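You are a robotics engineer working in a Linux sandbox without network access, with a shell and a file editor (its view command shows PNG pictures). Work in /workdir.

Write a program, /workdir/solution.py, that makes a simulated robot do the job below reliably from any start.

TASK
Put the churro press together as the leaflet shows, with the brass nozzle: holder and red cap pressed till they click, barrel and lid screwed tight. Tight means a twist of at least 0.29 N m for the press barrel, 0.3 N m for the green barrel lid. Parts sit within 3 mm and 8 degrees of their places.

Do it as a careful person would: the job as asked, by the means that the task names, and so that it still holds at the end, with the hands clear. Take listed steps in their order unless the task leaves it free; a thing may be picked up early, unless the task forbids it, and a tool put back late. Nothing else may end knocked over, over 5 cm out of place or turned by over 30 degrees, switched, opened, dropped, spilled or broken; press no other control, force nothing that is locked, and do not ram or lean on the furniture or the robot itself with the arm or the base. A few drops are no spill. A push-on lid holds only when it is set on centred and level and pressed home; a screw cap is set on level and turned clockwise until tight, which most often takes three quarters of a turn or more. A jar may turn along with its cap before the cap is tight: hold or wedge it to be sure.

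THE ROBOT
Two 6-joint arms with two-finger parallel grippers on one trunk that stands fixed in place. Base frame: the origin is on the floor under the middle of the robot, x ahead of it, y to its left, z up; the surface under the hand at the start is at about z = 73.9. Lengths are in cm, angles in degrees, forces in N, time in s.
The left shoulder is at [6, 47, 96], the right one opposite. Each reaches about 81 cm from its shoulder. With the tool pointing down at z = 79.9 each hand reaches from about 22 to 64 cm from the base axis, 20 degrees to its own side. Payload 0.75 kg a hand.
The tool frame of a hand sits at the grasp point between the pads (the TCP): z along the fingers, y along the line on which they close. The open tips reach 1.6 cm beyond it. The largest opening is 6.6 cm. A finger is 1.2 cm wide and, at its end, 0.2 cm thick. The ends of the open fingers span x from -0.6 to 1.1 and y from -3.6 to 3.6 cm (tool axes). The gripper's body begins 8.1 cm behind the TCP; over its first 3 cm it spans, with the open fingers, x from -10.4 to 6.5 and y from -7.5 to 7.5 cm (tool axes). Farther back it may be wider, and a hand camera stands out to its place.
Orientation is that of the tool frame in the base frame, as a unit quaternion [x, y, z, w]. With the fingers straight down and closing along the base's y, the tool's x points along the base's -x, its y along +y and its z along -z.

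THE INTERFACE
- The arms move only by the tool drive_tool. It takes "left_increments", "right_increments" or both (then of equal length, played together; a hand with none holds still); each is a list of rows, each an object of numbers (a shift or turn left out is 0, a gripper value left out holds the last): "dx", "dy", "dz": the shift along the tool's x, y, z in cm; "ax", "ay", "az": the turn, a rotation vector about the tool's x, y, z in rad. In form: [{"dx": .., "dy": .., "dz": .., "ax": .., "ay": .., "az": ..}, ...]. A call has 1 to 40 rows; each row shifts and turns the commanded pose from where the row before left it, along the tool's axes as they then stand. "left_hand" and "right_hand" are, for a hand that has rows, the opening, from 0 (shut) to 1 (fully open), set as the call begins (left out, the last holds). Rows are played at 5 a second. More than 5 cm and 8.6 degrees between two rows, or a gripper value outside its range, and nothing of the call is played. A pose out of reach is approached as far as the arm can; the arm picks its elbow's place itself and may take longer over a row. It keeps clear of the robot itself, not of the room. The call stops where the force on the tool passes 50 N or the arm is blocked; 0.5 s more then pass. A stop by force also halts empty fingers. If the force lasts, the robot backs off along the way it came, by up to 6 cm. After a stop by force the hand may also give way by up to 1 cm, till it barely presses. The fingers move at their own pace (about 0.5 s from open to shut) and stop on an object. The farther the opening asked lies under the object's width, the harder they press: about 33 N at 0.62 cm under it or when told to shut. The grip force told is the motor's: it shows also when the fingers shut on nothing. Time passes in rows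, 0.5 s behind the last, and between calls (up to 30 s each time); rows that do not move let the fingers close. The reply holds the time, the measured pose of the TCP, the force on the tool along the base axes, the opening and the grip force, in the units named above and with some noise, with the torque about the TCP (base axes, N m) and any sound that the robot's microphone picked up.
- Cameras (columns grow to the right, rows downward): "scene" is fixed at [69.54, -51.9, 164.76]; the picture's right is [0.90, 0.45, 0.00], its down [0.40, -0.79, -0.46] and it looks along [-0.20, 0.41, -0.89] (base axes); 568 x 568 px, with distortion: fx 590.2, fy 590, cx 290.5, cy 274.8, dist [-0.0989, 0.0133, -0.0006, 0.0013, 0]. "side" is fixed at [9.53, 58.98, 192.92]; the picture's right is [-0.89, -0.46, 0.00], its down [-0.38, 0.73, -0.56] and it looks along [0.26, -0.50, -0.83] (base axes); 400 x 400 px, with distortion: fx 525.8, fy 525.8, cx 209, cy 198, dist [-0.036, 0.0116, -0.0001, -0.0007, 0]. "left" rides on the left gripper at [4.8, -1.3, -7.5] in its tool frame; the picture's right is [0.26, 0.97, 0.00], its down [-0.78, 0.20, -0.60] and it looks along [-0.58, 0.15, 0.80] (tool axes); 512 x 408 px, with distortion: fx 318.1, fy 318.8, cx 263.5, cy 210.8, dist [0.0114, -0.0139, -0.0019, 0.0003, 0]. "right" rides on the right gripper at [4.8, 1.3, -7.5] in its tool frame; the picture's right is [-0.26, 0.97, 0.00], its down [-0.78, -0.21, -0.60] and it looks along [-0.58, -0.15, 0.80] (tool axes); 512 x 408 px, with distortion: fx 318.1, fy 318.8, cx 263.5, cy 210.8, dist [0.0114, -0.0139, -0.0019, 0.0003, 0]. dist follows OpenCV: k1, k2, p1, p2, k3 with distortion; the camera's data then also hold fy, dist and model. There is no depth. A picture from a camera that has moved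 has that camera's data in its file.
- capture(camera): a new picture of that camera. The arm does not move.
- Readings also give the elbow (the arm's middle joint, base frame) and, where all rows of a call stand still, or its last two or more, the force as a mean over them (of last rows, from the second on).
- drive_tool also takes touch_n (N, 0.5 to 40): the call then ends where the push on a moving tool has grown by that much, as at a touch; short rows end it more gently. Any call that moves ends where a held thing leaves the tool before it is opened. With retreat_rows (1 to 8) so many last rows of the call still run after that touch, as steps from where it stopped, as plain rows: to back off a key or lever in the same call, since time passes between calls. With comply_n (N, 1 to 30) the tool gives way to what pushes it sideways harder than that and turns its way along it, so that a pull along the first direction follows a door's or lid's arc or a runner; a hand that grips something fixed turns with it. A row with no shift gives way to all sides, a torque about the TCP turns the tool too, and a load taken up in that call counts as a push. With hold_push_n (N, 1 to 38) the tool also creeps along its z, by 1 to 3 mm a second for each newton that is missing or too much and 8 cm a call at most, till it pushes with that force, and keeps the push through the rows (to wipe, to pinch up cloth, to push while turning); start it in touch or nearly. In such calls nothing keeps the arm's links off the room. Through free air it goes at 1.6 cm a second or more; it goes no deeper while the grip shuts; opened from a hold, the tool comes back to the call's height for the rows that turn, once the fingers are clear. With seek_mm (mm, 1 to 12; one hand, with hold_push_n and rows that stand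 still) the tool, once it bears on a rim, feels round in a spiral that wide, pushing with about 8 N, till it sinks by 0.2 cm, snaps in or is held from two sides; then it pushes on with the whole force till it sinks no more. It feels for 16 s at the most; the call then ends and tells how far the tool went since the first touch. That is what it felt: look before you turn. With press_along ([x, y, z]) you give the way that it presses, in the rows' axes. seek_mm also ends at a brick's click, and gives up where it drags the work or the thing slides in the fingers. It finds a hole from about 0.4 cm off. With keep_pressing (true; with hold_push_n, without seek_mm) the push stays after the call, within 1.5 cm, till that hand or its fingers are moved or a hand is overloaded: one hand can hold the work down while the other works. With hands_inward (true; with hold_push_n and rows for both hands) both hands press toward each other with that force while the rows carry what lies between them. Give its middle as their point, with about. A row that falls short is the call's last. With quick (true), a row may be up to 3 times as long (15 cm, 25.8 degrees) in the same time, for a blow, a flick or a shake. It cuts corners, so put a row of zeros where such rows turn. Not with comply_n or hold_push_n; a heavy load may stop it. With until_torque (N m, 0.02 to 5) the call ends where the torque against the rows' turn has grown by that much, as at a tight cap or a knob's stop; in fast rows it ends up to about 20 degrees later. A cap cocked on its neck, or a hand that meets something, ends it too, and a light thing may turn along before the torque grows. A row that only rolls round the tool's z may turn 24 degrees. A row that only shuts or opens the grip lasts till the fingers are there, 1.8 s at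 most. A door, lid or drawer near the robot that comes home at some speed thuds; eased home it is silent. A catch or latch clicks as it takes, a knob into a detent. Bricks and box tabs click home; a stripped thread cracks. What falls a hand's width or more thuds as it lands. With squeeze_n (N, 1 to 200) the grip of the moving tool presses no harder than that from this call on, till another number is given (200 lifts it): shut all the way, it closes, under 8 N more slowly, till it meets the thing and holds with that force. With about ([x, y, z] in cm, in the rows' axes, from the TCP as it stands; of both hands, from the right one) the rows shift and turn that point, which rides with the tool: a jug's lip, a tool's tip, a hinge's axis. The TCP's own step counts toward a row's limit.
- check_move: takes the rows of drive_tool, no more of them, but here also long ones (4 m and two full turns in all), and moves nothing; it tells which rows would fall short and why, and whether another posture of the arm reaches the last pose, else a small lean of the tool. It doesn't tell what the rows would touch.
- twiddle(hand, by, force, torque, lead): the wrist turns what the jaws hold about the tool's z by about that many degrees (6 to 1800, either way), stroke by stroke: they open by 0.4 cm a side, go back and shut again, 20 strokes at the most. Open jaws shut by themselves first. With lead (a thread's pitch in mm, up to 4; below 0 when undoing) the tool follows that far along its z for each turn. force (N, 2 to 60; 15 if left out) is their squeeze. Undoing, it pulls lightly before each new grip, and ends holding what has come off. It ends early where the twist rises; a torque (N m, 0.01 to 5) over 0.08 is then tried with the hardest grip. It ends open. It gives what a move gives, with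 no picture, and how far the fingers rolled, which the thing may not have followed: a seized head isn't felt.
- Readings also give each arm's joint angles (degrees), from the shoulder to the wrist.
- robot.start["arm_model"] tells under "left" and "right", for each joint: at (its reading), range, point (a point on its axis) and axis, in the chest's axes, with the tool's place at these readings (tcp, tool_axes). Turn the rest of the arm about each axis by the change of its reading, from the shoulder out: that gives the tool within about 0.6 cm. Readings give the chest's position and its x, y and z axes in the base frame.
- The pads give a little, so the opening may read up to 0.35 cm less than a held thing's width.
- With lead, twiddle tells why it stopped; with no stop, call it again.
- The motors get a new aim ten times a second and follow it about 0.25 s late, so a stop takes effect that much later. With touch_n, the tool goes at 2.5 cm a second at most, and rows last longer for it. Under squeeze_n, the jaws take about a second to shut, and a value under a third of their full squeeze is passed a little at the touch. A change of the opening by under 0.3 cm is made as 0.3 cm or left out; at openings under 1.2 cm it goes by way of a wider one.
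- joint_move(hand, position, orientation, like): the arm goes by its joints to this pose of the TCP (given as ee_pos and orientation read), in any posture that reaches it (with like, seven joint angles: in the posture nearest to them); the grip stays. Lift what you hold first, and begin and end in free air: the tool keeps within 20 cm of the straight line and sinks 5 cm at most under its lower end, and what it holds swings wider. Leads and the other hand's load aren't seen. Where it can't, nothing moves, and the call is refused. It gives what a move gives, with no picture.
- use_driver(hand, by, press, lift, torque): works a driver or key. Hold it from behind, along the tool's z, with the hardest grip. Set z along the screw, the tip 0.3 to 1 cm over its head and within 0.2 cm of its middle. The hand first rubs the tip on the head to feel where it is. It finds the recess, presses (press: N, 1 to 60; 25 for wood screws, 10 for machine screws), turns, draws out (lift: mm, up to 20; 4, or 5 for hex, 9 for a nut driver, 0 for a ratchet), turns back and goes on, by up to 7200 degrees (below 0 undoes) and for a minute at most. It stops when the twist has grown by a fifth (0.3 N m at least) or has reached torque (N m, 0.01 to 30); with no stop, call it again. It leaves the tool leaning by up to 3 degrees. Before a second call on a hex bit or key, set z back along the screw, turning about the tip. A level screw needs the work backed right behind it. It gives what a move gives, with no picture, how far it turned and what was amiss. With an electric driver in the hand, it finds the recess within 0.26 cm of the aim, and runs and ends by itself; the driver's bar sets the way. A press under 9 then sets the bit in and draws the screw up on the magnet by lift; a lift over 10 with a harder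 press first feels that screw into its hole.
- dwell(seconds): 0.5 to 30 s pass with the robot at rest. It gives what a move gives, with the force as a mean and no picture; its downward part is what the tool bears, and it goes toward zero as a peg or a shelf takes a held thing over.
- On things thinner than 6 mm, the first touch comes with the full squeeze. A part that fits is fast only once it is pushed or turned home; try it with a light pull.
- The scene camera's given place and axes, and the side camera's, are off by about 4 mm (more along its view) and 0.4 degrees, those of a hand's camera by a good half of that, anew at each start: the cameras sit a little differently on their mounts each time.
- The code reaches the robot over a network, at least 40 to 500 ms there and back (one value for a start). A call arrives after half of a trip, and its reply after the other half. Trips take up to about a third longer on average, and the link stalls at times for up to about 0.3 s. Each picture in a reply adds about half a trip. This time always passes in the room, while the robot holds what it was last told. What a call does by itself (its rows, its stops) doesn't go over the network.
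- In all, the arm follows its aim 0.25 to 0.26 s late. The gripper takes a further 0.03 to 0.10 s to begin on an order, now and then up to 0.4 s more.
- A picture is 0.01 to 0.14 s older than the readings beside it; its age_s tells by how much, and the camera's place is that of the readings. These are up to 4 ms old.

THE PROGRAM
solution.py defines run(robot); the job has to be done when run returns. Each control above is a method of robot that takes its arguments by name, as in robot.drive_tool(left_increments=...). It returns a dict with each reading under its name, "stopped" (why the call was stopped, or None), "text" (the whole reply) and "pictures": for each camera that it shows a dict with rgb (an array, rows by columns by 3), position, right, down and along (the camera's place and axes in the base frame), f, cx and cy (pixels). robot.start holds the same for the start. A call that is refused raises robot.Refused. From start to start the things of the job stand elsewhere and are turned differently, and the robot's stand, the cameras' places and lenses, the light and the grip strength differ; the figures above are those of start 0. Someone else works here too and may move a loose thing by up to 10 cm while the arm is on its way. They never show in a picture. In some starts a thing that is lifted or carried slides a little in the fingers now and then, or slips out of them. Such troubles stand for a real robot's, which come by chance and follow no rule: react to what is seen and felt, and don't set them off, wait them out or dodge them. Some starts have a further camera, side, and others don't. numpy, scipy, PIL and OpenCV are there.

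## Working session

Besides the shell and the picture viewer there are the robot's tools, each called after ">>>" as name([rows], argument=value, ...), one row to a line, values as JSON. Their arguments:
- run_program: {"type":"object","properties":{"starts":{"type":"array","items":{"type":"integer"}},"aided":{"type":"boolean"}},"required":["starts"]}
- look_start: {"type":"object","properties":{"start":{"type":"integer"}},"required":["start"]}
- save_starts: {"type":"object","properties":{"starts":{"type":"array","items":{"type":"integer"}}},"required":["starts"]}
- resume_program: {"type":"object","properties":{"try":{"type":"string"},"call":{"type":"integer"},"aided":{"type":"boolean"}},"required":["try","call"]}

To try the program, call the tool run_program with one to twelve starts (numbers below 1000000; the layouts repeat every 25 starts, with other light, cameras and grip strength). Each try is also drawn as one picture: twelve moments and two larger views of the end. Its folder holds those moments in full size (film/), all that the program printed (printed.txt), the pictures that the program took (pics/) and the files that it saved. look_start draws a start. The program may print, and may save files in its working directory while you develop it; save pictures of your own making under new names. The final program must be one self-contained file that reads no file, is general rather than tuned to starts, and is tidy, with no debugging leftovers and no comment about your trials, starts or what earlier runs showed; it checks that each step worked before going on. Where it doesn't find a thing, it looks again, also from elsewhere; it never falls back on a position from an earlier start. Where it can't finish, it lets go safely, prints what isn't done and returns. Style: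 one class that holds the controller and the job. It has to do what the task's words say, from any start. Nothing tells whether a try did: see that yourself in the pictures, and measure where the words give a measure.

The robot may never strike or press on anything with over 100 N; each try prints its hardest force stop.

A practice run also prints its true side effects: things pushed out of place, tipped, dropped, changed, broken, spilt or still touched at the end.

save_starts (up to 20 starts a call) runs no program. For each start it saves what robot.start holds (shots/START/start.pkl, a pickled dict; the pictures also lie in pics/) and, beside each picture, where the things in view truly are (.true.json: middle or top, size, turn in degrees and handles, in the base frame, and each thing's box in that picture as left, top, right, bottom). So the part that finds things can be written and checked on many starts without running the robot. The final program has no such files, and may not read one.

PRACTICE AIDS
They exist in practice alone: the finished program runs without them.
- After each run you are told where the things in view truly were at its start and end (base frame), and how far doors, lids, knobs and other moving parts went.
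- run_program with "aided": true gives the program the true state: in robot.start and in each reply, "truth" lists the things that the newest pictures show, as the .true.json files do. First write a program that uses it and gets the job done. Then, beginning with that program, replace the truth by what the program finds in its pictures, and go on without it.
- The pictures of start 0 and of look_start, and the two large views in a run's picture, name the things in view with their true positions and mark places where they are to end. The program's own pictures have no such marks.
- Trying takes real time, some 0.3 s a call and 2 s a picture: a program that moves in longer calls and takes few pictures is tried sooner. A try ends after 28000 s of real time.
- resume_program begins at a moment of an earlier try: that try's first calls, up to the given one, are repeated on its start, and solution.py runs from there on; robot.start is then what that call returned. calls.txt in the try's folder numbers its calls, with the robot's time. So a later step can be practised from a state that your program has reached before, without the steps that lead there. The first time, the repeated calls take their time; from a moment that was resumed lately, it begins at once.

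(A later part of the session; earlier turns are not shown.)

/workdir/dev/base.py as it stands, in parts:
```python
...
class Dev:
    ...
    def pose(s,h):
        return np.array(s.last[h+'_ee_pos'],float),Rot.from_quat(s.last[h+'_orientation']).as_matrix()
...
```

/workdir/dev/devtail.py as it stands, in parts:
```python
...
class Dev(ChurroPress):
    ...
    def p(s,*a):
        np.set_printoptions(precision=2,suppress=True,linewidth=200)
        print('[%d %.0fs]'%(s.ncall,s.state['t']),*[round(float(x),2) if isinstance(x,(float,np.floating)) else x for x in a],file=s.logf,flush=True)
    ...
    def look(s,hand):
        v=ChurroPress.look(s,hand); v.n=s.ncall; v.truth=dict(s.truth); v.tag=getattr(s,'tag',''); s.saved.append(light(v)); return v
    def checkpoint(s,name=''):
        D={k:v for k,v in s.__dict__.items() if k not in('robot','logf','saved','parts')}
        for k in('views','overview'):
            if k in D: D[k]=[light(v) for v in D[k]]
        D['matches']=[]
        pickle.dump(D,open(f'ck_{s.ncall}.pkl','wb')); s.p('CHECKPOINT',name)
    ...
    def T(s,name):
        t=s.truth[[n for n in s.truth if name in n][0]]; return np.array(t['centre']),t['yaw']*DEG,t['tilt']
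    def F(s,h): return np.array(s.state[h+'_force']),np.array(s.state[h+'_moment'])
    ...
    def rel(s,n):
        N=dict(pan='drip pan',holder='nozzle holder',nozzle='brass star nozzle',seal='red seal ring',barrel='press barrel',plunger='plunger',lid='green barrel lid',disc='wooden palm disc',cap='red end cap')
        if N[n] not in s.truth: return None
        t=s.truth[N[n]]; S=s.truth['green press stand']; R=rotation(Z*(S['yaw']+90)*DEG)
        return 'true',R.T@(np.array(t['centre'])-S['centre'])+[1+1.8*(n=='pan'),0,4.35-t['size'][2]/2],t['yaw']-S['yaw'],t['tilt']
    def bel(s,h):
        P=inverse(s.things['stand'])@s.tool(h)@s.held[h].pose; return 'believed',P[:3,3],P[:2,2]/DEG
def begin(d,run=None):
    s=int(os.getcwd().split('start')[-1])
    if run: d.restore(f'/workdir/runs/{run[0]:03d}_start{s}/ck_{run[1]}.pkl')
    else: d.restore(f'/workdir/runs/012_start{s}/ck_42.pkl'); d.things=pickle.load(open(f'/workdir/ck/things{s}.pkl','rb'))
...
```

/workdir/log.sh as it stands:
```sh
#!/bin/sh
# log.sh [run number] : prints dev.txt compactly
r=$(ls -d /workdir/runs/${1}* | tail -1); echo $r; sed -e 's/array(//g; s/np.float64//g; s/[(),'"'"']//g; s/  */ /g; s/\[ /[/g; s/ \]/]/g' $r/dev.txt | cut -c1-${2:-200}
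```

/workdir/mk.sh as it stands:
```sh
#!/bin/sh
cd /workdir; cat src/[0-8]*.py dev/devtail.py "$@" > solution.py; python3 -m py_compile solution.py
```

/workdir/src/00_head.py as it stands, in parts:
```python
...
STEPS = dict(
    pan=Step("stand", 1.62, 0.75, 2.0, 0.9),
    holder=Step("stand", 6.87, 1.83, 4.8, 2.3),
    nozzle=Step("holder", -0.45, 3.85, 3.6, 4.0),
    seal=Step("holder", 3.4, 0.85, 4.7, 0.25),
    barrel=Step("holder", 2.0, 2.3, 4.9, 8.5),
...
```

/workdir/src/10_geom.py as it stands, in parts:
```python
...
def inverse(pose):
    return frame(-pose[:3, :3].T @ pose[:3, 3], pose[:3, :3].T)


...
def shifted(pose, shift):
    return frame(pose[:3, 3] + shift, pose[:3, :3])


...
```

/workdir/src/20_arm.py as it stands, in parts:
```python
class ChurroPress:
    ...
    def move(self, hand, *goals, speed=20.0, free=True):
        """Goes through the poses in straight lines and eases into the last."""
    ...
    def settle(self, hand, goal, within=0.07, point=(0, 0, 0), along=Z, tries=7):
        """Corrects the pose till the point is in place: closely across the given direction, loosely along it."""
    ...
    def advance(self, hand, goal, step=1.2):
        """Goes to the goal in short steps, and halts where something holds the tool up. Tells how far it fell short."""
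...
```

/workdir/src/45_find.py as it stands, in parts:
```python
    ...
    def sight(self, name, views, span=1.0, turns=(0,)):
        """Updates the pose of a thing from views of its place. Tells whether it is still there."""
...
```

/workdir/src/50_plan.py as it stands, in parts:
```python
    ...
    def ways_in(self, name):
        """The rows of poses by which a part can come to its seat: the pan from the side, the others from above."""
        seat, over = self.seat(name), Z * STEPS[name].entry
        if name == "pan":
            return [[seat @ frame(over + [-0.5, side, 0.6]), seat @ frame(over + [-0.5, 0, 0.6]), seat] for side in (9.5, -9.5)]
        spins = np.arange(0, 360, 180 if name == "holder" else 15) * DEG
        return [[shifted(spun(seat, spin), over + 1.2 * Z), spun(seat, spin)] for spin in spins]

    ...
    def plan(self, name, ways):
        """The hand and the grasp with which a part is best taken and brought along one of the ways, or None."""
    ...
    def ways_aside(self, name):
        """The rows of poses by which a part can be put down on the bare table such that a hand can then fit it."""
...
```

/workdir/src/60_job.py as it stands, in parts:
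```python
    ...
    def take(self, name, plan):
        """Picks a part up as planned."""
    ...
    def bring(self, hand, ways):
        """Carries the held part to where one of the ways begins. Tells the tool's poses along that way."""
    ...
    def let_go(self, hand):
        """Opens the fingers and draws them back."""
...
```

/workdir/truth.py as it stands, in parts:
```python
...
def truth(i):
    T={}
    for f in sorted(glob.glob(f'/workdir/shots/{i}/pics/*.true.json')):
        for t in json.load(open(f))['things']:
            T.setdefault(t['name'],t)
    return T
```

```bash
cd /workdir && cat src/50_plan.py src/60_job.py dev/devtail.py
```

```text
    # ------------------------------------------------------------------ planning

    def gaps(self, points, skip=()):
        """How far points lie from the table and the things on it."""
        flat = points.reshape(-1, 3)
        gaps = flat[:, 2] - self.table
        for name, pose in self.things.items():
            part = self.parts[name]
            near = np.flatnonzero(np.linalg.norm(flat - carry(pose, part.middle), axis=1) < part.size + 8)
            if len(near) and name not in skip:
                gaps[near] = np.minimum(gaps[near], distance_to(part.solids, carry(inverse(pose), flat[near])))
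        return gaps.reshape(points.shape[:-1])

    def clearance(self, hand, poses, opening, load=None):
        """The gaps round the hand, and round what it holds, with one row for each of its poses."""
        balls = hand_balls(hand, opening)
        if load:
            points = carry(load.pose, few(self.parts[load.name].edges[:, :3], 120))
            balls = np.vstack([balls, np.c_[points, np.zeros(len(points))]])
        return self.gaps(np.array([carry(pose, balls[:, :3]) for pose in poses])) - balls[:, 3]

    def leeway(self, hand, pose):
        """How far a pose keeps the arm from its limits, a straight elbow and a straight wrist."""
        q = self.posture(hand, pose)
        return min(self.joint_margin(q), (q[2] - JOINT_LOW[2]) / 4, q[4] - 16 * DEG)

    def strain(self, hand, poses, opening):
        """How awkward a row of poses is for an arm. It is over 50 where one touches something, infinite if out of reach."""
        leeway = min(self.leeway(hand, pose) for pose in poses)
        if leeway < 2 * DEG:
            return np.inf
        q, gaps = np.array([self.posture(hand, pose) for pose in poses]), self.clearance(hand, poses, opening)
        if np.ptp(q, axis=0).max() > 70 * DEG:
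            return np.inf
        balls = hand_balls(hand, opening)
        room = np.minimum(0.15 + 0.7 * (1.6 - balls[:, 2]), 1) + balls[:, 3] / 2
        crowding = (np.maximum(1 - gaps / room, 0) ** 2).max(0).sum()
        return 3 * DEG / leeway + 0.08 * (q[:, [3, 5]] ** 2).sum(1).mean() + crowding + 50 * (gaps.min() < 0)

    def within_reach(self, hand, pose, least=0):
        """The pose, drawn toward the shoulder as far as is needed to reach it; None if that doesn't help."""
        inward = unit((self.shoulder[hand] - pose[:3, 3]) * [1, 1, 0])
        nearer = (shifted(pose, inward * gone) for gone in range(least, 25))
        return next((pose for pose in nearer if self.leeway(hand, pose) > 2 * DEG), None)

    def sweep(self, hand, stops, pitch):
        """Joint angles that lead from the arm's posture through the given ones, each about a pitch from the last."""
        path = [self.joints(hand)]
        for q in stops:
            poses = [self.forward(hand, path[-1] + (q - path[-1]) * s) for s in np.linspace(0, 1, 5)]
            steps = [inverse(a) @ b for a, b in zip(poses, poses[1:])]
            length = sum(max(np.linalg.norm(s[:3, 3]), 30 * np.linalg.norm(rotation_vector(s[:3, :3]))) for s in steps)
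            shares = np.linspace(0, 1, int(length / pitch) + 2)[1:]
            path += list(path[-1] + np.outer(shares - 0.11 * np.sin(2 * np.pi * shares), q - path[-1]))
        return path[1:]

    def travel(self, hand, goal):
        """Goes to a pose by the lowest way that keeps the hand and its load clear of things."""
        start, ways = self.tool(hand), []
        for height, inward in [(-10, 0), *itertools.product((14, 20, 26, 32, 38, 44), (0, 10))]:
            vias = [self.within_reach(hand, shifted(pose, Z * max(self.table + height - pose[2, 3], 0)), inward)
                    for pose in (start, goal) if inward or self.table + height > pose[2, 3]]
            stops = [self.motor_angles(hand, pose, self.posture(hand, pose)) for pose in [*vias, goal] if pose is not None]
            if self.joint_margin(stops[-1]) < -2 * DEG:
                raise Setback(f"the {hand} arm can't reach {goal[:3, 3].round(1)}")
            poses = np.array([start] + [self.correction(hand, q) @ self.forward(hand, q) for q in self.sweep(hand, stops, 1.5)])
            gaps = self.clearance(hand, poses, self.opening(hand), self.held[hand]).min(1)
            near_ends = [gaps[end] - 0.2 + 0.15 * np.linalg.norm(poses[:, :3, 3] - poses[end, :3, 3], axis=1) for end in (0, -1)]
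            ways.append(((gaps - np.minimum(np.minimum(*near_ends), 3)).min(), gaps.min() - min(gaps[0], 0.3), stops))
            if ways[-1][0] >= 0:
                break
        _, gap, stops = max(ways, key=lambda way: way[0])
        if gap < -0.2:
            raise Setback(f"the {hand} arm has no clear way to {goal[:3, 3].round(1)}")
        self.follow(hand, self.sweep(hand, stops, 2.2 if self.held[hand] else 2.8))

    def seat(self, name):
        """Where a part belongs."""
        place = carry(self.things[STEPS[name].on], [-0.95 * (name == "pan"), 0, STEPS[name].height])
        return frame(place, rotation(Z * yaw_of(self.things["stand"])))

    def ways_in(self, name):
        """The rows of poses by which a part can come to its seat: the pan from the side, the others from above."""
        seat, over = self.seat(name), Z * STEPS[name].entry
        if name == "pan":
            return [[seat @ frame(over + [-0.5, side, 0.6]), seat @ frame(over + [-0.5, 0, 0.6]), seat] for side in (9.5, -9.5)]
        spins = np.arange(0, 360, 180 if name == "holder" else 15) * DEG
        return [[shifted(spun(seat, spin), over + 1.2 * Z), spun(seat, spin)] for spin in spins]

    def best_way(self, hand, name, grasp, ways):
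        """Of the ways that a part can go, the one that is easiest with this grasp: its strain and the part's poses."""
        opening = min(STEPS[name].width + 1, FULL_OPENING)
        return min(((self.strain(hand, [pose @ grasp for pose in way], opening), way) for way in ways), key=lambda pair: pair[0])

    def grasps(self, name):
        """The ways to grip a part as it rests: the tool's pose in the part's frame, with its spin and lean."""
        pose, tips = self.things[name], STEPS[name].tips
        if pose[2, 2] > 0.7:
            for spin, lean in grid(np.arange(0, 360, 180 if name == "pan" else 15), (0, 10, 20, 30, 40, -10, -20, -30)) * DEG:
                axes = tool_axes(spin, lean)
                contact = [-6.6 * (name == "pan"), 0, tips + 0.5 * np.cos(lean) + 0.5 * abs(np.sin(lean))]
                yield frame(contact - axes @ [0.3, 0, 1.1], axes), spin, lean
        else:
            across = np.arctan2(pose[2, 1], pose[2, 0])
            for spin, lean in grid((across, across + np.pi), np.r_[30:130:10, -30:-130:-10] * DEG):
                axes = tool_axes(spin, lean)
                yield frame(6 * Z - axes @ [0.3, 0, 0.6], axes), spin, lean

    def plan(self, name, ways):
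        """The hand and the grasp with which a part is best taken and brought along one of the ways, or None."""
        opening, lift = min(STEPS[name].width + 2, FULL_OPENING), Z * (5 if name == "nozzle" else 2.5)
        plans, onward = [], {}
        for hand, (grasp, spin, lean) in itertools.product(HANDS, self.grasps(name)):
            tool, key = self.things[name] @ grasp, (hand, lean, spin * (len(ways) < 24))
            cost = self.strain(hand, [backed(tool, 6.5), backed(tool, 2), tool, shifted(tool, lift)], opening)
            if cost < 50 and key not in onward:
                onward[key] = self.best_way(hand, name, grasp, ways)[0]
            if cost < 50 and onward[key] < 50:
                plans.append(SimpleNamespace(hand=hand, grasp=grasp, opening=opening, lift=lift, lean=lean,
                                             cost=cost + onward[key] + 1.5 * abs(lean)))
        return min(plans, key=lambda plan: plan.cost, default=None)

    def ways_aside(self, name):
        """The rows of poses by which a part can be put down on the bare table such that a hand can then fit it."""
        now, options = self.things[name], []
        centre = carry(now, self.parts[name].middle)
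        as_it_is = shifted(now, -np.r_[centre[:2], carry(now, self.parts[name].edges[:, :3])[:, 2].min()])
        for place, yaw in itertools.product(grid([29], [-24, 22], [self.table]), np.arange(0, 360, 30) * DEG):
            pose = self.things[name] = frame(place, rotation(Z * yaw)) @ as_it_is
            free = self.gaps(carry(pose, self.parts[name].spots) + 0.5 * Z, (name,)).min() > 0.4
            onward = free and self.plan(name, self.ways_in(name))
            options += [(onward.cost, [shifted(pose, 3 * Z), pose])] if onward else []
        self.things[name] = now
        return [way for cost, way in options if cost < min(cost for cost, _ in options) + 1]

    def stand_route(self):
        """The poses by which the stand goes, clear of the trays, to where both hands reach it, and ends up square."""
        start, yaw = self.things["stand"][:3, 3], yaw_of(self.things["stand"])
        square, rim = np.pi * round(yaw / np.pi), few(self.parts["stand"].solids[0].edges[:, :3], 70) * [1, 1, 0] + 0.9 * Z

        def tightness(poses, room):
            return np.maximum(room - self.gaps(np.array([carry(pose, rim) for pose in poses]), ("stand",)).min(1), 0) ** 2

        def route(via):
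            corners = np.array([start, via, site])
            gone = np.cumsum(np.linalg.norm(np.diff(corners, axis=0, prepend=corners[:1]), axis=1))
            poses = [frame([np.interp(s, gone, column) for column in corners.T], rotation(Z * np.interp(s, (0, 12), (yaw, square))))
                     for s in np.linspace(0, gone[-1], int(gone[-1] / 0.7) + 2)]
            return gone[-1] + 7 * tightness(poses, 1.5).sum(), poses

        sites = grid(np.arange(28.4, 32, 0.3), np.arange(-4, 1, 0.5), start[2:])
        costs = 20 * tightness([frame(site, rotation(Z * square)) for site in sites], 1.0) + np.linalg.norm(sites[:, :2] - SITE, axis=1)
        site = sites[costs.argmin()]
        vias = grid(np.arange(27, 45, 1.5), start[1] + np.arange(-4, 4.1), start[2:])
        return min(map(route, vias), key=lambda pair: pair[0])[1]

    def stand_grasp(self, route):
        """The hand, and its pose in the stand's frame, that can best draw the stand by its ring's wall."""
        plans = []
        choices = grid((-75, -65, -55, -45, 45, 55, 65, 75), (-90, 90), range(-40, 41, 5)) * DEG
        for hand, (bearing, spin, lean) in itertools.product(HANDS, choices):
            axes = tool_axes(bearing + spin, lean)
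            grasp = frame(3.1 * heading(bearing) + 7.8 * Z - axes @ [0.3, 0, 0.6], axes)
            cost = sum(self.strain(hand, [backed(route[end] @ grasp, back) for back in (6, 1.2)], 2.6) for end in (0, -1))
            if cost < 50 and min(self.leeway(hand, pose @ grasp) for pose in route) > 3 * DEG:
                plans.append((cost + abs(lean) + 2 * abs(bearing), hand, grasp))
        if not plans:
            raise Setback("no hand reaches the stand")
        return min(plans, key=lambda plan: plan[0])[1:]

    # ------------------------------------------------------------------ the job

    def start_job(self):
        self.done = []

    def reach_in(self, hand, tool, opening):
        """Brings the opened fingers from above to a grasp."""
        self.grip(hand, opening)
        self.move(hand, backed(tool, 2.5), speed=8)
        self.settle(hand, backed(tool, 2.5), 0.15)
        if self.advance(hand, backed(tool, 0.3)) > 0.5:
            raise Setback("something is in the fingers' way")
        self.settle(hand, tool, 0.1, along=0 * Z, tries=4)

    def draw_stand(self):
        """Draws the stand by its ring to the site."""
        route = self.stand_route()
        hand, grasp = self.stand_grasp(route)
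        self.travel(hand, backed(route[0] @ grasp, 6))
        self.sight("stand", [self.look(hand)])
        self.reach_in(hand, self.things["stand"] @ grasp, 2.6)
        self.p('width', self.grip(hand, 0, wait=5))
        marks, wish = np.array(route) @ grasp, shifted(self.tool(hand), 0.5 * Z)
        for _ in range(2 * len(route)):
            tool = self.tool(hand)
            nearest = np.linalg.norm(marks[:, :2, 3] - tool[:2, 3], axis=1).argmin()
            mark = marks[min(nearest + 2, len(marks) - 1)]
            miss, turn = (mark - tool)[:3, 3] * [1, 1, 0], yaw_of(mark @ inverse(tool))
            if nearest + 2 >= len(marks) and np.linalg.norm(miss) < 0.6:
                break
            across = unit(np.cross(Z, tool[:3, 3] - self.shoulder[hand]))
            lift = np.clip(0.02 * (self.state[hand + "_force"][2] + 2), -0.1, 0.3)
            step = 0.8 * miss + 0.7 * across * (miss @ across) + lift * Z
            wish = frame(wish[:3, 3] + step, rotation(Z * np.clip(0.6 * turn, -3 * DEG, 3 * DEG)) @ wish[:3, :3])
            self.strive(hand, shifted(wish, -step / 2), wish)
        self.strive(hand, *[shifted(self.tool(hand), (wish - self.tool(hand))[:3, 3] * rest) for rest in (0.6, 0.3, 0)])
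        self.grip(hand, 2.4)
        self.things["stand"] = route[nearest]
        self.move(hand, backed(self.tool(hand), 6), speed=6)
        self.grip(hand, FULL_OPENING)
        self.sight("stand", [self.look(hand)], 2, np.arange(-24, 25, 3) * DEG)

    def views_of(self, hand, target, distance, slants):
        """Views of a place from slants: pairs of a turn off the arm's own bearing and a lean, in degrees."""
        x, y, _ = target - self.shoulder[hand]
        views = []
        self.park(OTHER[hand])
        for turn, lean in np.array(slants) * DEG:
            pose = self.within_reach(hand, self.viewpoint(hand, target, distance, tool_axes(np.arctan2(y, x) + turn, lean)))
            if pose is not None and self.clearance(hand, [pose], FULL_OPENING).min() > 2:
                self.travel(hand, pose)
                views.append(self.look(hand))
        return views

    def measure_stand(self):
        """Each hand measures the stand from three sides, and the left arm's calibration is made to agree with the right's."""
        places = []
        for hand in ("right", "left"):
            views = self.views_of(hand, carry(self.things["stand"], 6 * Z), 20, ((-70, 0), (0, 10), (70, 0)))
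            if not self.sight("stand", views):
                raise Setback("the stand isn't where it was drawn to")
            places.append(self.things["stand"][:3, 3])
        self.error["left"][12:15] += places[0] - places[1]
        self.things["stand"] = frame(places[0], rotation(Z * yaw_of(self.things["stand"])))

    def take(self, name, plan):
        """Picks a part up as planned."""
        hand = plan.hand
        self.p('TAKE', name, hand, plan.lean / DEG)
        self.park(OTHER[hand])
        self.travel(hand, backed(self.things[name] @ plan.grasp, 6.5))
        if not self.sight(name, [self.look(hand)]):
            raise Setback(f"the {name} isn't where it was")
        tool = self.things[name] @ plan.grasp
        self.reach_in(hand, tool, plan.opening)
        width = self.grip(hand, STEPS[name].width - 0.22 if name == "seal" else 0, wait=5)
        self.p('width', width, self.state[hand + '_grip_force'], self.miss(hand, tool))
        if abs(width - STEPS[name].width) > 0.6:
            raise Setback(f"the {name} isn't gripped")
        self.held[hand] = SimpleNamespace(name=name, pose=inverse(self.tool(hand)) @ self.things.pop(name))
        self.move(hand, shifted(tool, plan.lift), speed=4)
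        self.check_load(hand)
        return hand

    def check_load(self, hand):
        """Finds how the part sits in the fingers."""
        load, view = self.held[hand], self.look(hand)
        doubt = [0.3, 0.1, 0.2, 0.01, 0.05, 0.03 * (self.parts[load.name].turns > 1)]
        found = self.home_in(load.name, view.tool @ load.pose, [view], (0.4, 0.15, 0.4), doubt, axes=view.tool[:3, :3])
        new = inverse(view.tool) @ found.pose
        self.p('load', load.name, found.score, found.edges, found.colour, new[:3, 3], (new - load.pose)[:3, 3], rotation_vector(new[:3, :3] @ load.pose[:3, :3].T) / DEG)
        load.pose = new
        return view

    def bring(self, hand, ways):
        """Carries the held part to where one of the ways begins. Tells the tool's poses along that way."""
        load = self.held[hand]
        cost, way = self.best_way(hand, load.name, inverse(load.pose), ways)
        self.p('bring', cost)
        self.travel(hand, shifted(way[0], Z) @ inverse(load.pose))
        self.check_load(hand)
        return [pose @ inverse(load.pose) for pose in way]

    def let_go(self, hand):
        """Opens the fingers and draws them back."""
        load, tool = self.held[hand], self.tool(hand)
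        self.strive(hand, tool)
        self.grip(hand, self.opening(hand) + 1.2)
        self.things[load.name], self.held[hand] = tool @ load.pose, None
        self.move(hand, backed(tool, 2), speed=3)
        self.grip(hand, FULL_OPENING, wait=1)
        self.move(hand, self.within_reach(hand, backed(tool, 6.5)), speed=6)

    def push_home(self, hand, home):
        """Pushes the tool down to a pose, ever harder, till something clicks. Tells whether it did."""
        clicks = self.clicks
        for push in range(4, 64, 4):
            self.strive(hand, home, push=push)
            self.p('push', push, self.miss(hand, home), *self.F(hand))
            if self.clicks > clicks or np.linalg.norm(self.state[hand + "_force"]) > 41:
                break
        self.strive(hand, self.tool(hand))
        return self.clicks > clicks

    def press(self, hand, name, opening):
        """Presses on a part's top with the fingertips. Tells whether it clicked."""
        top = carry(self.seat(name), self.parts[name].height * Z)
        home = frame(top, tool_axes(yaw_of(self.tool(hand)[:3, :3] @ tool_axes(0)))) @ frame([-0.5, 0, -1.6])
        self.grip(hand, opening)
        self.move(hand, backed(home, 1.8), speed=6)
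        self.settle(hand, backed(home, 1.8))
        self.advance(hand, home, 0.7)
        clicked = self.push_home(hand, home)
        self.move(hand, self.within_reach(hand, backed(home, 5)), speed=6)
        self.grip(hand, FULL_OPENING, wait=1)
        return clicked


import pickle, os, time, traceback, sys
def light(v): return SimpleNamespace(**{k:x for k,x in v.__dict__.items() if k in('hand','rgb','q','opening','read_tool','read_camera','lens','camera','tool','n','truth','tag')})
class Dev(ChurroPress):
    def __init__(s, robot):
        s.ncall=0; s.saved=[]; s.logf=open('dev.txt','a'); s.truth={}
        s.note_truth(robot.start)
        ChurroPress.__init__(s, robot)
    def start_job(s):
        if hasattr(ChurroPress,'start_job'): ChurroPress.start_job(s)
    def note_truth(s,r):
        for t in r.get('truth',[]) or []: s.truth[t['name']]=t
    def p(s,*a):
        np.set_printoptions(precision=2,suppress=True,linewidth=200)
        print('[%d %.0fs]'%(s.ncall,s.state['t']),*[round(float(x),2) if isinstance(x,(float,np.floating)) else x for x in a],file=s.logf,flush=True)
    def call(s,name,**k):
        r=ChurroPress.call(s,name,**k); s.ncall+=1; s.note_truth(r)
        if name!='capture':
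            extra=[l for l in r['text'].split('\n') if l and not l.startswith(('t:','left_','right_','chest','left joints','right joints'))]
            if extra: s.p('   >>',name,{a:b for a,b in k.items() if 'increments' not in a},extra)
        return r
    def look(s,hand):
        v=ChurroPress.look(s,hand); v.n=s.ncall; v.truth=dict(s.truth); v.tag=getattr(s,'tag',''); s.saved.append(light(v)); return v
    def checkpoint(s,name=''):
        D={k:v for k,v in s.__dict__.items() if k not in('robot','logf','saved','parts')}
        for k in('views','overview'):
            if k in D: D[k]=[light(v) for v in D[k]]
        D['matches']=[]
        pickle.dump(D,open(f'ck_{s.ncall}.pkl','wb')); s.p('CHECKPOINT',name)
    def restore(s,path):
        st=s.state; s.__dict__.update(pickle.load(open(path,'rb'))); s.state=st
        for v in s.views: s.develop(v)
    def finish(s):
        pickle.dump((s.saved,dict(table=s.table,error=s.error,shoulder=s.shoulder,cloud=getattr(s,'cloud',None))),open('views.pkl','wb'))
    def T(s,name):
        t=s.truth[[n for n in s.truth if name in n][0]]; return np.array(t['centre']),t['yaw']*DEG,t['tilt']
    def F(s,h): return np.array(s.state[h+'_force']),np.array(s.state[h+'_moment'])
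    def move(s,h,*g,**k):
        m=s.miss(h,g[-1]); ChurroPress.move(s,h,*g,**k)
        with open('moves.txt','a') as f: print(s.ncall,h[0],m,'->',s.miss(h,g[-1]),k.get('free',True)*1,s.lag[h][:,0]/DEG,s.lag[h][:,1]/DEG,file=f)
    def rel(s,n):
        N=dict(pan='drip pan',holder='nozzle holder',nozzle='brass star nozzle',seal='red seal ring',barrel='press barrel',plunger='plunger',lid='green barrel lid',disc='wooden palm disc',cap='red end cap')
        if N[n] not in s.truth: return None
        t=s.truth[N[n]]; S=s.truth['green press stand']; R=rotation(Z*(S['yaw']+90)*DEG)
        return 'true',R.T@(np.array(t['centre'])-S['centre'])+[1+1.8*(n=='pan'),0,4.35-t['size'][2]/2],t['yaw']-S['yaw'],t['tilt']
    def bel(s,h):
        P=inverse(s.things['stand'])@s.tool(h)@s.held[h].pose; return 'believed',P[:3,3],P[:2,2]/DEG
def begin(d,run=None):
    s=int(os.getcwd().split('start')[-1])
    if run: d.restore(f'/workdir/runs/{run[0]:03d}_start{s}/ck_{run[1]}.pkl')
    else: d.restore(f'/workdir/runs/012_start{s}/ck_42.pkl'); d.things=pickle.load(open(f'/workdir/ck/things{s}.pkl','rb'))
def run(robot):
    d=Dev(robot)
    try: experiment(d)
    except Exception: traceback.print_exc(); d.p(traceback.format_exc())
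    finally: d.finish()
```

```bash
cd /workdir && cat dev/e17.py; echo ------; cat dev/e15.py; echo -----; cat dev/e12.py; echo ----; cat dev/mkthings.py; echo ----; cat dev/plantest.py; echo ---; cat dev/vw.py dev/off.py; ls ck runs
```

```text
def experiment(d):
    begin(d,(19,226)); n='seal'; p=d.plan(n,d.ways_in(n)); h=p.hand
    d.sight(n,[d.look(h)]); G=shifted(d.things[n]@p.grasp,.22*Z)@frame([-.15,2.12,0]); d.reach_in(h,G,1.8); d.p(d.grip(h,0,wait=5),d.state[h+'_grip_force'])
    d.held[h]=SimpleNamespace(name=n,pose=inverse(d.tool(h))@d.things.pop(n)); d.p(d.held[h].pose[:3,3])
    d.move(h,shifted(G,3*Z),speed=3); d.check_load(h); d.p(d.rel(n))
    W=d.bring(h,d.ways_in(n)); pt=d.held[h].pose[:3,3]
    o=shifted(W[-1],(STEPS[n].entry+.35)*Z); d.move(h,o,speed=3); d.settle(h,o,.04,pt); d.look(h); d.p(d.rel(n),d.bel(h)); d.checkpoint()
    d.p(d.advance(h,shifted(W[-1],.3*Z)),d.bel(h),d.F(h),d.rel(n)); d.look(h)
    d.p(d.grip(h,1.2),d.rel(n)); d.things[n]=d.seat(n); d.held[h]=None; d.move(h,backed(d.tool(h),2),speed=3); d.grip(h,6.6); d.move(h,backed(d.tool(h),4))
    d.sight(n,[d.look(h)]); d.p(d.rel(n),(inverse(d.things['stand'])@d.things[n])[:3,3]); d.checkpoint()
------
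def put(d,n,stop=0):
    h=d.take(n,d.plan(n,d.ways_in(n))); W=d.bring(h,d.ways_in(n)); pt=d.held[h].pose[:3,3]
    o=shifted(W[-1],(STEPS[n].entry+.35)*Z); d.move(h,o,speed=3); d.settle(h,o,.04,pt); d.check_load(h); d.p(d.rel(n),d.bel(h)); d.checkpoint()
    d.p(d.advance(h,shifted(W[-1],stop*Z)),d.bel(h),d.F(h),d.rel(n))
    d.let_go(h); d.sight(n,[d.look(h)]); d.p(d.rel(n),(inverse(d.things['stand'])@d.things[n])[:3,3]); d.checkpoint()
def experiment(d):
    begin(d,(15,173)); h='right'; n='holder'; d.clicks=0
    d.let_go(h); d.p(d.press(h,n,3.5,42)); d.things[n]=d.seat(n)
    put(d,'nozzle'); put(d,'seal')
    n='barrel'; t0=time.time(); ways=d.ways_aside(n); d.p(time.time()-t0,[(w[1][1,3],w[1][:2,2]) for w in ways])
    h=d.take(n,d.plan(n,ways)); W=d.bring(h,ways); d.move(h,W[0]); d.p(d.advance(h,W[1])); d.let_go(h); d.p(d.T('press barrel')); d.checkpoint()
    put(d,n,.3)
-----
def experiment(d):
    begin(d,(14,91)); d.measure_stand(); d.checkpoint()
    h=d.take('pan',d.ways_in('pan')); W=d.bring(h,d.ways_in('pan')); pt=d.held[h].pose[:3,3]
    d.move(h,W[0]); d.settle(h,W[0],.1,pt); d.move(h,W[1],speed=5); d.settle(h,W[1],.04,pt); d.check_load(h); d.p(d.rel('pan'),d.bel(h)); d.checkpoint()
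    low=shifted(W[1],Z*((W[2]-W[1])[2,3]-.1)); d.p(d.advance(h,low,.8),d.bel(h),d.F(h)); d.check_load(h); d.p(d.rel('pan'))
    d.p(d.advance(h,shifted(W[2],.3*d.things['stand'][:3,0])),d.bel(h),d.F(h)); d.let_go(h); d.sight('pan',[d.look(h)]); d.p(d.rel('pan'),(inverse(d.things['stand'])@d.things['pan'])[:3,3]); d.checkpoint()
    n='holder'; h=d.take(n,d.ways_in(n)); W=d.bring(h,d.ways_in(n)); pt=d.held[h].pose[:3,3]
    o=shifted(W[-1],(STEPS[n].entry+.35)*Z); d.move(h,o,speed=3); d.settle(h,o,.04,pt); d.check_load(h); d.p(d.rel(n),d.bel(h)); d.checkpoint()
    for z in (1.1,.6,.2,-.2):
        d.p(z,d.advance(h,shifted(W[-1],z*Z)),d.bel(h),d.F(h),d.rel(n))
    d.checkpoint()
----
exec(open('/workdir/dev/off.py').read())
for s in sys.argv[1:]:
    d,V=loadviews(f'runs/012_start{s}'); V=V[:18]; T=V[-1].truth
    L=d.find_leaflet(); P=d.things['leaflet']
    lt=[t for n,t in T.items() if 'leaf' in n]
    print(s,len(L),P[:3,3],np.arctan2(P[1,0],P[0,0])/DEG,np.ptp(np.percentile(L[:,1],(1,99))),[(t['centre'],t['size'],t['yaw']) for t in lt],flush=True)
    for n in list(d.parts)[:-2]:
        y=d.things['stand'][1,3] if n!='stand' else 0
        lo,hi=((36,-14),(62,26)) if n=='stand' else ((35,y+4),(67,y+44)) if n in('left_tray','pan','seal','nozzle','steel_nozzle') else ((35,y-44),(67,y-4))
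        F=[d.search(n,V,tilt,lo,hi) for tilt in ((0,92.5) if n=='barrel' else (0,))]
        d.things[n]=max([f for f in F if f],key=lambda f:f.merit).pose
    d.things['platform']=frame(d.table*Z)
    pickle.dump(d.things,open(f'ck/things{s}.pkl','wb'))
----
exec(open('/workdir/dev/off.py').read())
from truth import truth
import os,time
def world(s):
    d=offline(s); T=truth(s); d.table=T['green press stand']['foot_top_z'][0]
    if os.path.exists(f'ck/things{s}.pkl'):
        d.things=pickle.load(open(f'ck/things{s}.pkl','rb')); d.table=d.things['platform'][2,3]
    else:
        d.things={n:truepose(T,n) for n in NAMES if NAMES[n] in T}; d.things['platform']=frame(d.table*Z)
        b=T['press barrel']
        if b['tilt']>45:
            a=heading({17:39,21:-56}[s]*DEG); d.things['barrel']=frame(np.array(b['centre'])-5.75*a,turn_onto(Z,a))
        L=T.get('churro press leaflet')
        if L: R=rotation(Z*(L['yaw']+90)*DEG); d.things['leaflet']=frame([L['centre'][0]-10,L['centre'][1],d.table],R@rotation(Y*30*DEG))
    return d
if __name__=='__main__':
  for s in map(int,sys.argv[1:]):
    d=world(s); t0=time.time(); r=d.stand_route()
    try: h,g=d.stand_grasp(r); out='%s%d'%(h[0],round(np.arccos(-g[2,2])/DEG))
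    except Setback as e: out='NONE'
    d.things['stand']=r[-1]; o=[]
    for n in STEPS:
        p=d.plan(n,d.ways_in(n)); o.append('%s%d %.1f'%(p.hand[0],round(p.lean/DEG),p.cost) if p else n[:3]+' NONE'); d.things[n]=d.seat(n)
    print(s,r[-1][:2,3],out,'|'.join(o),flush=True)
---
import sys,pickle,glob,cv2,numpy as np
from types import SimpleNamespace
run=sorted(glob.glob('/workdir/runs/'+sys.argv[1]+'*'))[-1]; V=pickle.load(open(run+'/views.pkl','rb'))[0]; ims=[]
for n in sys.argv[2:]:
    v=min(V,key=lambda v:abs(v.n-int(n))); im=np.clip(255*(v.rgb[...,::-1]/255.)**.65,0,255).astype(np.uint8).copy(); cv2.putText(im,str(v.n),(5,20),0,.7,(0,255,255),2); ims.append(im)
c=min(3,len(ims)); ims+=[0*ims[0]]*(-len(ims)%c)
cv2.imwrite('/workdir/pics/a.png',np.vstack([np.hstack(ims[i:i+c]) for i in range(0,len(ims),c)]))
import sys,pickle,glob,numpy as np,cv2
sys.path[:0]=['/workdir/dev','/workdir']
exec(''.join(open(f).read() for f in sorted(glob.glob('/workdir/src/[0-8]*.py'))),globals())
from mont import mont
np.set_printoptions(precision=2,suppress=True,linewidth=200)
def offline(start=0):
    if not hasattr(ChurroPress,'start_job'): ChurroPress.start_job=lambda s:None
    return ChurroPress(SimpleNamespace(start=pickle.load(open(f'/workdir/shots/{start}/start.pkl','rb'))))
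def lastrun(s,k=-1): return sorted(glob.glob(f'/workdir/runs/*_start{s}'))[k]
def loadviews(run):
    V,info=pickle.load(open(run+'/views.pkl','rb')); d=offline(); d.table=info['table']; d.error=info['error']; d.cloud=info['cloud']
    for v in V: v.camera,v.tool=d.true_poses(v)
    return d,V
def ortho(v,O,ex,ey,xr,yr,ppc=30,grid=1,gain=1.4):
    xs=np.arange(xr[0],xr[1],1/ppc);ys=np.arange(yr[1],yr[0],-1/ppc)
    uv=ChurroPress.project(v,np.array(O)+xs[None,:,None]*np.array(ex)+ys[:,None,None]*np.array(ey)).astype(np.float32)
    im=cv2.remap(v.rgb[...,::-1],uv[...,0],uv[...,1],cv2.INTER_CUBIC); im=np.clip(255*(im/255.)**(1/gain),0,255).astype(np.uint8).copy()
    if grid:
        for x in np.arange(np.ceil(xr[0]),xr[1],grid):
            for y in np.arange(np.ceil(yr[0]),yr[1],grid):
                c=(int(round((x-xr[0])*ppc)),int(round((yr[1]-y)*ppc))); cv2.circle(im,c,2 if x==0 or y==0 else 1,(0,0,255) if x%5==0 or y%5==0 else(255,255,255),-1)
    return im
def loadviews(run,develop=True):
    V,info=pickle.load(open(run+'/views.pkl','rb')); d=offline(); d.table=info['table']; d.error=info['error']; d.cloud=info['cloud']
    for v in V:
        v.camera,v.tool=d.true_poses(v)
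        if hasattr(v,'distortion'):
            m=cv2.initUndistortRectifyMap(v.lens,v.distortion,None,v.lens,v.rgb.shape[1::-1],cv2.CV_32F); v.rgb=cv2.remap(v.rgb,*m,cv2.INTER_CUBIC,borderMode=cv2.BORDER_REPLICATE); del v.distortion
        if develop: d.develop(v)
    return d,V
NAMES=dict(stand='green press stand',pan='drip pan',holder='nozzle holder',nozzle='brass star nozzle',seal='red seal ring',barrel='press barrel',plunger='plunger',lid='green barrel lid',disc='wooden palm disc',cap='red end cap',steel_nozzle='plain steel nozzle',left_tray='nozzle tray',right_tray='plunger tray')
def truepose(truth,n):
    t=truth[NAMES[n]]; R=rotation(Z*(t['yaw']+90)*DEG); c=np.array(t['centre'])
    return frame(c-Z*t['size'][2]/2+R@{'stand':-X,'pan':1.8*X}.get(n,0*X),R)
def overlay(d,v,n,pose,scene=(),size=300,margin=1.2,gain=1.8):
    part=d.parts[n]; e=d.evidence(n,pose,v,scene,4)
    px=d.project(v,carry(pose,part.edges[:,:3])) if e is None else e.pixels
    c=(px.min(0)+px.max(0))/2; k=size/(np.ptp(px,axis=0).max()*margin+6)
    M=np.array([[k,0,size/2-k*c[0]],[0,k,size/2-k*c[1]]]); im=cv2.warpAffine(v.rgb[...,::-1],M,(size,size),flags=cv2.INTER_CUBIC)
    im=np.clip(255*(im/255.)**(1/gain),0,255).astype(np.uint8).copy()
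    if e is not None:
        for p,s in zip(px,e.peaks[:,5:10].max(1)): cv2.circle(im,tuple(np.round((M@[*p,1])*16).astype(int)),16,(255,0,255) if s>.3 else (0,255,255),-1,cv2.LINE_AA,4)
    return im
ck:
things1.pkl
things10.pkl
things11.pkl
things13.pkl
things14.pkl
things15.pkl
things22.pkl
things3.pkl
things7.pkl
things8.pkl

runs:
003_start3
004_start0
005_start0
005_start18
005_start7
006_start0
007_start0
008_start0
009_start0
010_start0
011_start0
012_start1
012_start10
012_start11
012_start13
012_start14
012_start15
012_start22
012_start3
012_start7
012_start8
013_start1
014_start22
015_start22
016_start22
017_start22
018_start22
019_start22
020_start22
```

```bash
cd /workdir && ls pics | head -50; ls runs/020_start22 runs/020_start22/film; ./log.sh 020 250 | tail -20; cat truth.py; python3 -c "
from truth import truth
for n,t in truth(22).items(): print(n,{k:v for k,v in t.items() if k not in ('name','box')})
"
```

```text
a.png
b.png
leaf.png
m0.png
m1.png
m2.png
runs/020_start22:
calls.txt
ck_249.pkl
ck_256.pkl
dev.txt
film
film.png
moves.txt
pics
printed.txt
solution.py
views.pkl

runs/020_start22/film:
00_274s.png
01_290s.png
02_290s.png
03_305s.png
04_322s.png
05_322s.png
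06_340s.png
07_340s.png
08_360s.png
09_379s.png
10_379s.png
11_397s.png
/workdir/runs/020_start22
[227 354s] sight seal 0.8 0.61 0.69 [0.06 -0.01 -0.15] [-0. 0. 1.]
[235 368s] 0.41 32.7
[235 368s] [0.54 -2. 2.12]
[237 370s] load seal 0.7 0.45 0.61 [0.3 -2.1 2.14] [-0.24 -0.09 0.02] [0.27 -1.25 -0.]
[237 370s] true [10.81 39.38 3.5] 7.0 0
[237 370s] bring 53.75
[240 381s] load seal 0.6 0.38 0.51 [0.27 -2.08 2.2] [-0.03 0.01 0.06] [0.13 0.65 -0.]
[249 389s] true [0. -0.12 11.5] 231.0 2 believed [0.06 -0.07 11.33] [-0.39 0.08]
[249 389s] CHECKPOINT 
[250 390s] 0.02 believed [0.01 0.03 10.59] [0.07 0.14] [0.6 -2.9 2.4] [0.15 -0.01 0.05] true [0. -0.02 10.7] 232.0 1
[252 392s] 1.21 true [0. -0.02 10.2] 232.0 0
[256 397s] sight seal 0.73 0.57 0.7 [0.06 0.09 -0.08] [0. -0. 1.]
[256 397s] true [0. -0.02 10.2] 232.0 0 [0.05 0.09 10.19]
[256 397s] CHECKPOINT 
import json,glob
def truth(i):
    T={}
    for f in sorted(glob.glob(f'/workdir/shots/{i}/pics/*.true.json')):
        for t in json.load(open(f))['things']:
            T.setdefault(t['name'],t)
    return T
green press stand {'centre': [49.3, 13.4, 79.3], 'size': [14.0, 17.0, 8.7], 'yaw': -81.0, 'tilt': 0, 'foot_top_z': [75.0, 83.7]}
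drip pan {'centre': [48.7, 44.2, 77.0], 'size': [9.0, 13.6, 2.8], 'yaw': -88.0, 'tilt': 0, 'foot_top_z': [75.6, 78.4]}
brass star nozzle {'centre': [56.8, 30.6, 78.0], 'size': [3.6, 3.6, 4.7], 'yaw': 49.0, 'tilt': 6, 'foot_top_z': [75.4, 80.6]}
red seal ring {'centre': [40.3, 38.8, 76.0], 'size': [4.7, 4.7, 0.9], 'yaw': -88.0, 'tilt': 0, 'foot_top_z': [75.6, 76.5]}
plunger {'centre': [54.5, -13.5, 82.4], 'size': [4.1, 4.1, 13.7], 'yaw': -33.0, 'tilt': 0, 'foot_top_z': [75.6, 89.3]}
wooden palm disc {'centre': [58.0, -20.4, 76.4], 'size': [5.6, 5.6, 1.6], 'yaw': -81.0, 'tilt': 0, 'foot_top_z': [75.6, 77.2]}
nozzle holder {'centre': [41.8, -3.4, 77.3], 'size': [7.2, 4.8, 3.4], 'yaw': 53.0, 'tilt': 0, 'foot_top_z': [75.6, 79.0]}
press barrel {'centre': [52.8, -7.6, 78.3], 'size': [5.7, 5.7, 11.5], 'yaw': -120.0, 'tilt': 92, 'foot_top_z': [74.3, 82.3]}
green barrel lid {'centre': [46.2, -16.0, 76.6], 'size': [5.8, 5.8, 2.1], 'yaw': 78.0, 'tilt': 0, 'foot_top_z': [75.6, 77.7]}
red end cap {'centre': [44.0, -25.8, 76.4], 'size': [2.2, 2.2, 1.6], 'yaw': 178.0, 'tilt': 0, 'foot_top_z': [75.6, 77.2]}
plain steel nozzle {'centre': [44.4, 30.7, 78.1], 'size': [3.6, 3.6, 4.7], 'yaw': -88.0, 'tilt': 0, 'foot_top_z': [75.8, 80.5]}
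nozzle tray {'centre': [47.2, 37.3, 77.3], 'size': [27.0, 22.0, 4.6], 'yaw': -88.0, 'tilt': 0, 'foot_top_z': [75.0, 79.6]}
plunger tray {'centre': [51.2, -12.5, 75.6], 'size': [29.0, 22.0, 1.2], 'yaw': -81.0, 'tilt': 0, 'foot_top_z': [75.0, 76.2]}
churro press leaflet {'centre': [76.7, 16.4, 88.2], 'size': [42.0, 19.3, 26.5], 'yaw': -91.0, 'tilt': 0, 'foot_top_z': [75.0, 101.5]}
```

View /workdir/start0/pics/000_scene.png

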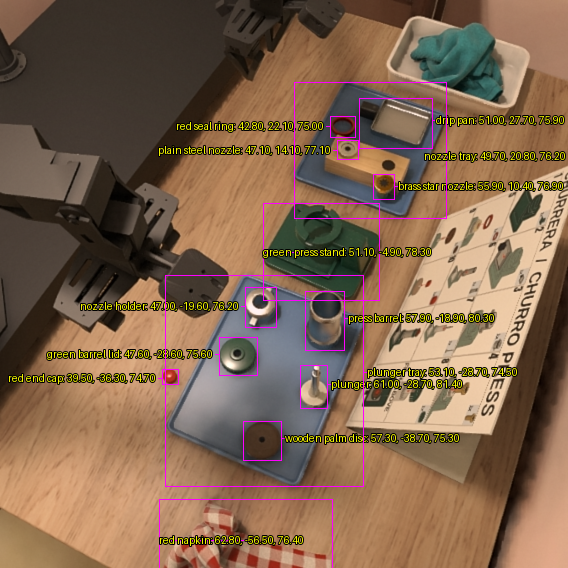

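View /workdir/pics/leaf.png

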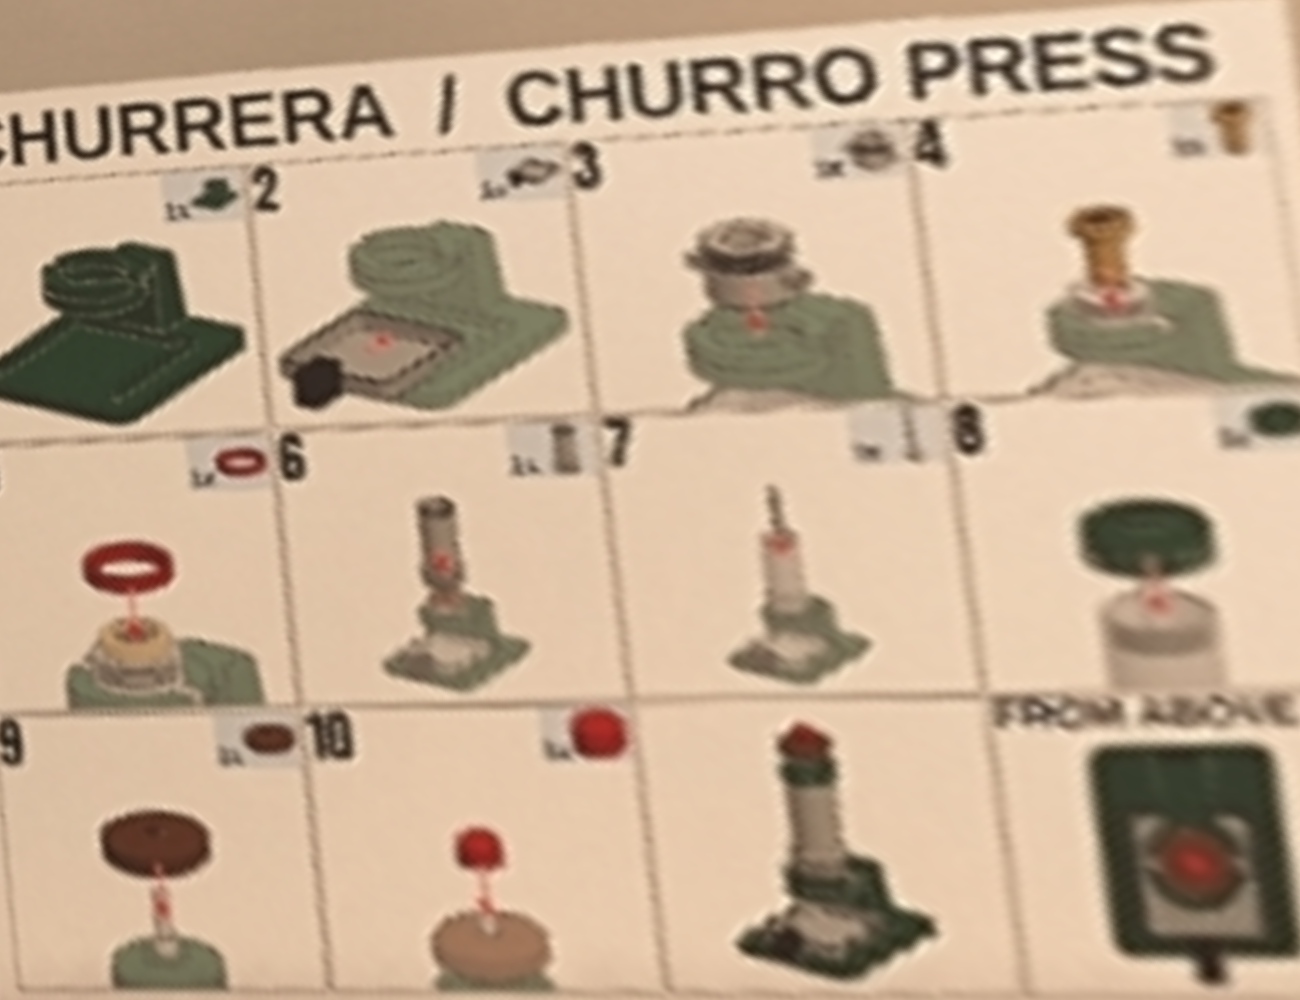

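```bash
cd /workdir && cat runs/020_start22/printed.txt | tail; ./log.sh 019 220 | tail -32
```

```text
/workdir/runs/019_start22
[178 283s] true [-0.1 -0.12 7.75] 179.0 3
[190 297s] push 4 [-0.07 -0.09 -0.66] [2.8 3.5 5.8] [-0.15 0.12 -0.01]
[191 298s] push 8 [-0.09 -0.07 -0.61] [2.3 5.7 9.9] [-0.09 0.04 0.05]
[192 299s] push 12 [-0.08 -0.07 -0.59] [2.1 3.9 13.] [-0.17 0.13 -0.03]
[193 300s] push 16 [-0.08 -0.06 -0.44] [2.9 6.8 16.8] [-0.16 0.09 0.01]
[194 300s] push 20 [-0.08 -0.06 -0.39] [-1.3 -3.1 18.9] [0.16 0.01 -0.01]
[195 301s] push 24 [-0.06 -0.07 -0.38] [1.2 0.3 22.4] [-0.18 0.07 0.03]
[196 302s] >> drive_tool {} [heard: snap]
[196 302s] push 28 [-0.06 -0.05 0.04] [0.2 0. 22.3] [-0.07 0.09 -0.05]
[199 306s] True true [0. -0.02 6.85] 179.0 0
[199 306s] TAKE nozzle left 0.0
[202 314s] sight nozzle 0.54 0.39 0.63 [-0.18 -0.12 -0.1] [0.06 0.03 1.]
[208 324s] width 3.49 32.4 [0.01 -0.01 -0.04]
[210 326s] load nozzle 0.52 0.34 0.62 [0.07 0.12 5.89] [-0.2 0.12 0.25] [0.07 -0.66 -0.]
[210 326s] bring 0.28
[212 333s] load nozzle 0.48 0.34 0.65 [0.13 0.02 6.14] [0.06 -0.1 0.25] [-0.06 0.34 -0.]
[219 342s] 0.03 believed [0.08 -0.07 6.44] [-0.17 0.32] [1.4 -1.5 3.6] [0.12 0.07 -0.07] true [-0.1 -0.02 6.9] 95.0 1
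[225 349s] sight nozzle 0.56 0.4 0.6 [-0.13 0.09 -0.14] [0.01 0. 1.]
[225 349s] true [-0.1 -0.02 6.4] 92.0 0 [-0.05 0.02 6.31]
[226 354s] CHECKPOINT 
[227 354s] sight seal 0.79 0.59 0.68 [0.08 -0. -0.15] [-0. 0. 1.]
[239 368s] 4.3 4.31 0.1 [4.7 4.7 0.9]
[241 370s] true [10.81 39.38 0.6] 5.0 0
[245 376s] sight seal 0.79 0.6 0.62 [0.07 0.04 -0.01] [-0. 0. 1.]
[252 386s] 4.15 4.16 0.4 [4.7 4.7 0.9]
[254 388s] true [10.82 39.28 0.6] 10.0 0
[258 394s] sight seal 0.8 0.6 0.67 [-0.02 -0.06 -0.01] [-0. 0. 1.]
[267 406s] 4.0 4.0 1.7 [4.7 4.7 0.9]
[269 408s] true [10.62 39.27 0.6] 15.0 0
```

```bash
cd /workdir && cat > dev/e18.py <<'E'
def put(d,n,stop=0):
    h=d.take(n,d.plan(n,d.ways_in(n))); W=d.bring(h,d.ways_in(n)); pt=d.held[h].pose[:3,3]
    o=shifted(W[-1],(STEPS[n].entry+.35)*Z); d.move(h,o,speed=3); d.settle(h,o,.04,pt); d.look(h); d.p(d.rel(n),d.bel(h)); d.checkpoint()
    for z in (1.8,1.2,.6,stop):
        d.p(z,d.advance(h,shifted(W[-1],z*Z)),d.bel(h),d.F(h),d.rel(n))
    d.look(h); d.checkpoint()
    d.let_go(h); d.sight(n,[d.look(h)]); d.p(d.rel(n),(inverse(d.things['stand'])@d.things[n])[:3,3]); d.checkpoint()
def experiment(d):
    begin(d,(20,256))
    n='barrel'; t0=time.time(); ways=d.ways_aside(n); d.p(time.time()-t0,[(w[1][1,3],w[1][:2,2]) for w in ways])
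    h=d.take(n,d.plan(n,ways)); W=d.bring(h,ways); d.move(h,W[0]); d.p(d.advance(h,W[1])); d.let_go(h); d.p(d.T('press barrel')); d.checkpoint()
    put(d,n,.3)
E
./mk.sh dev/e18.py
```

```text
(no output)
```

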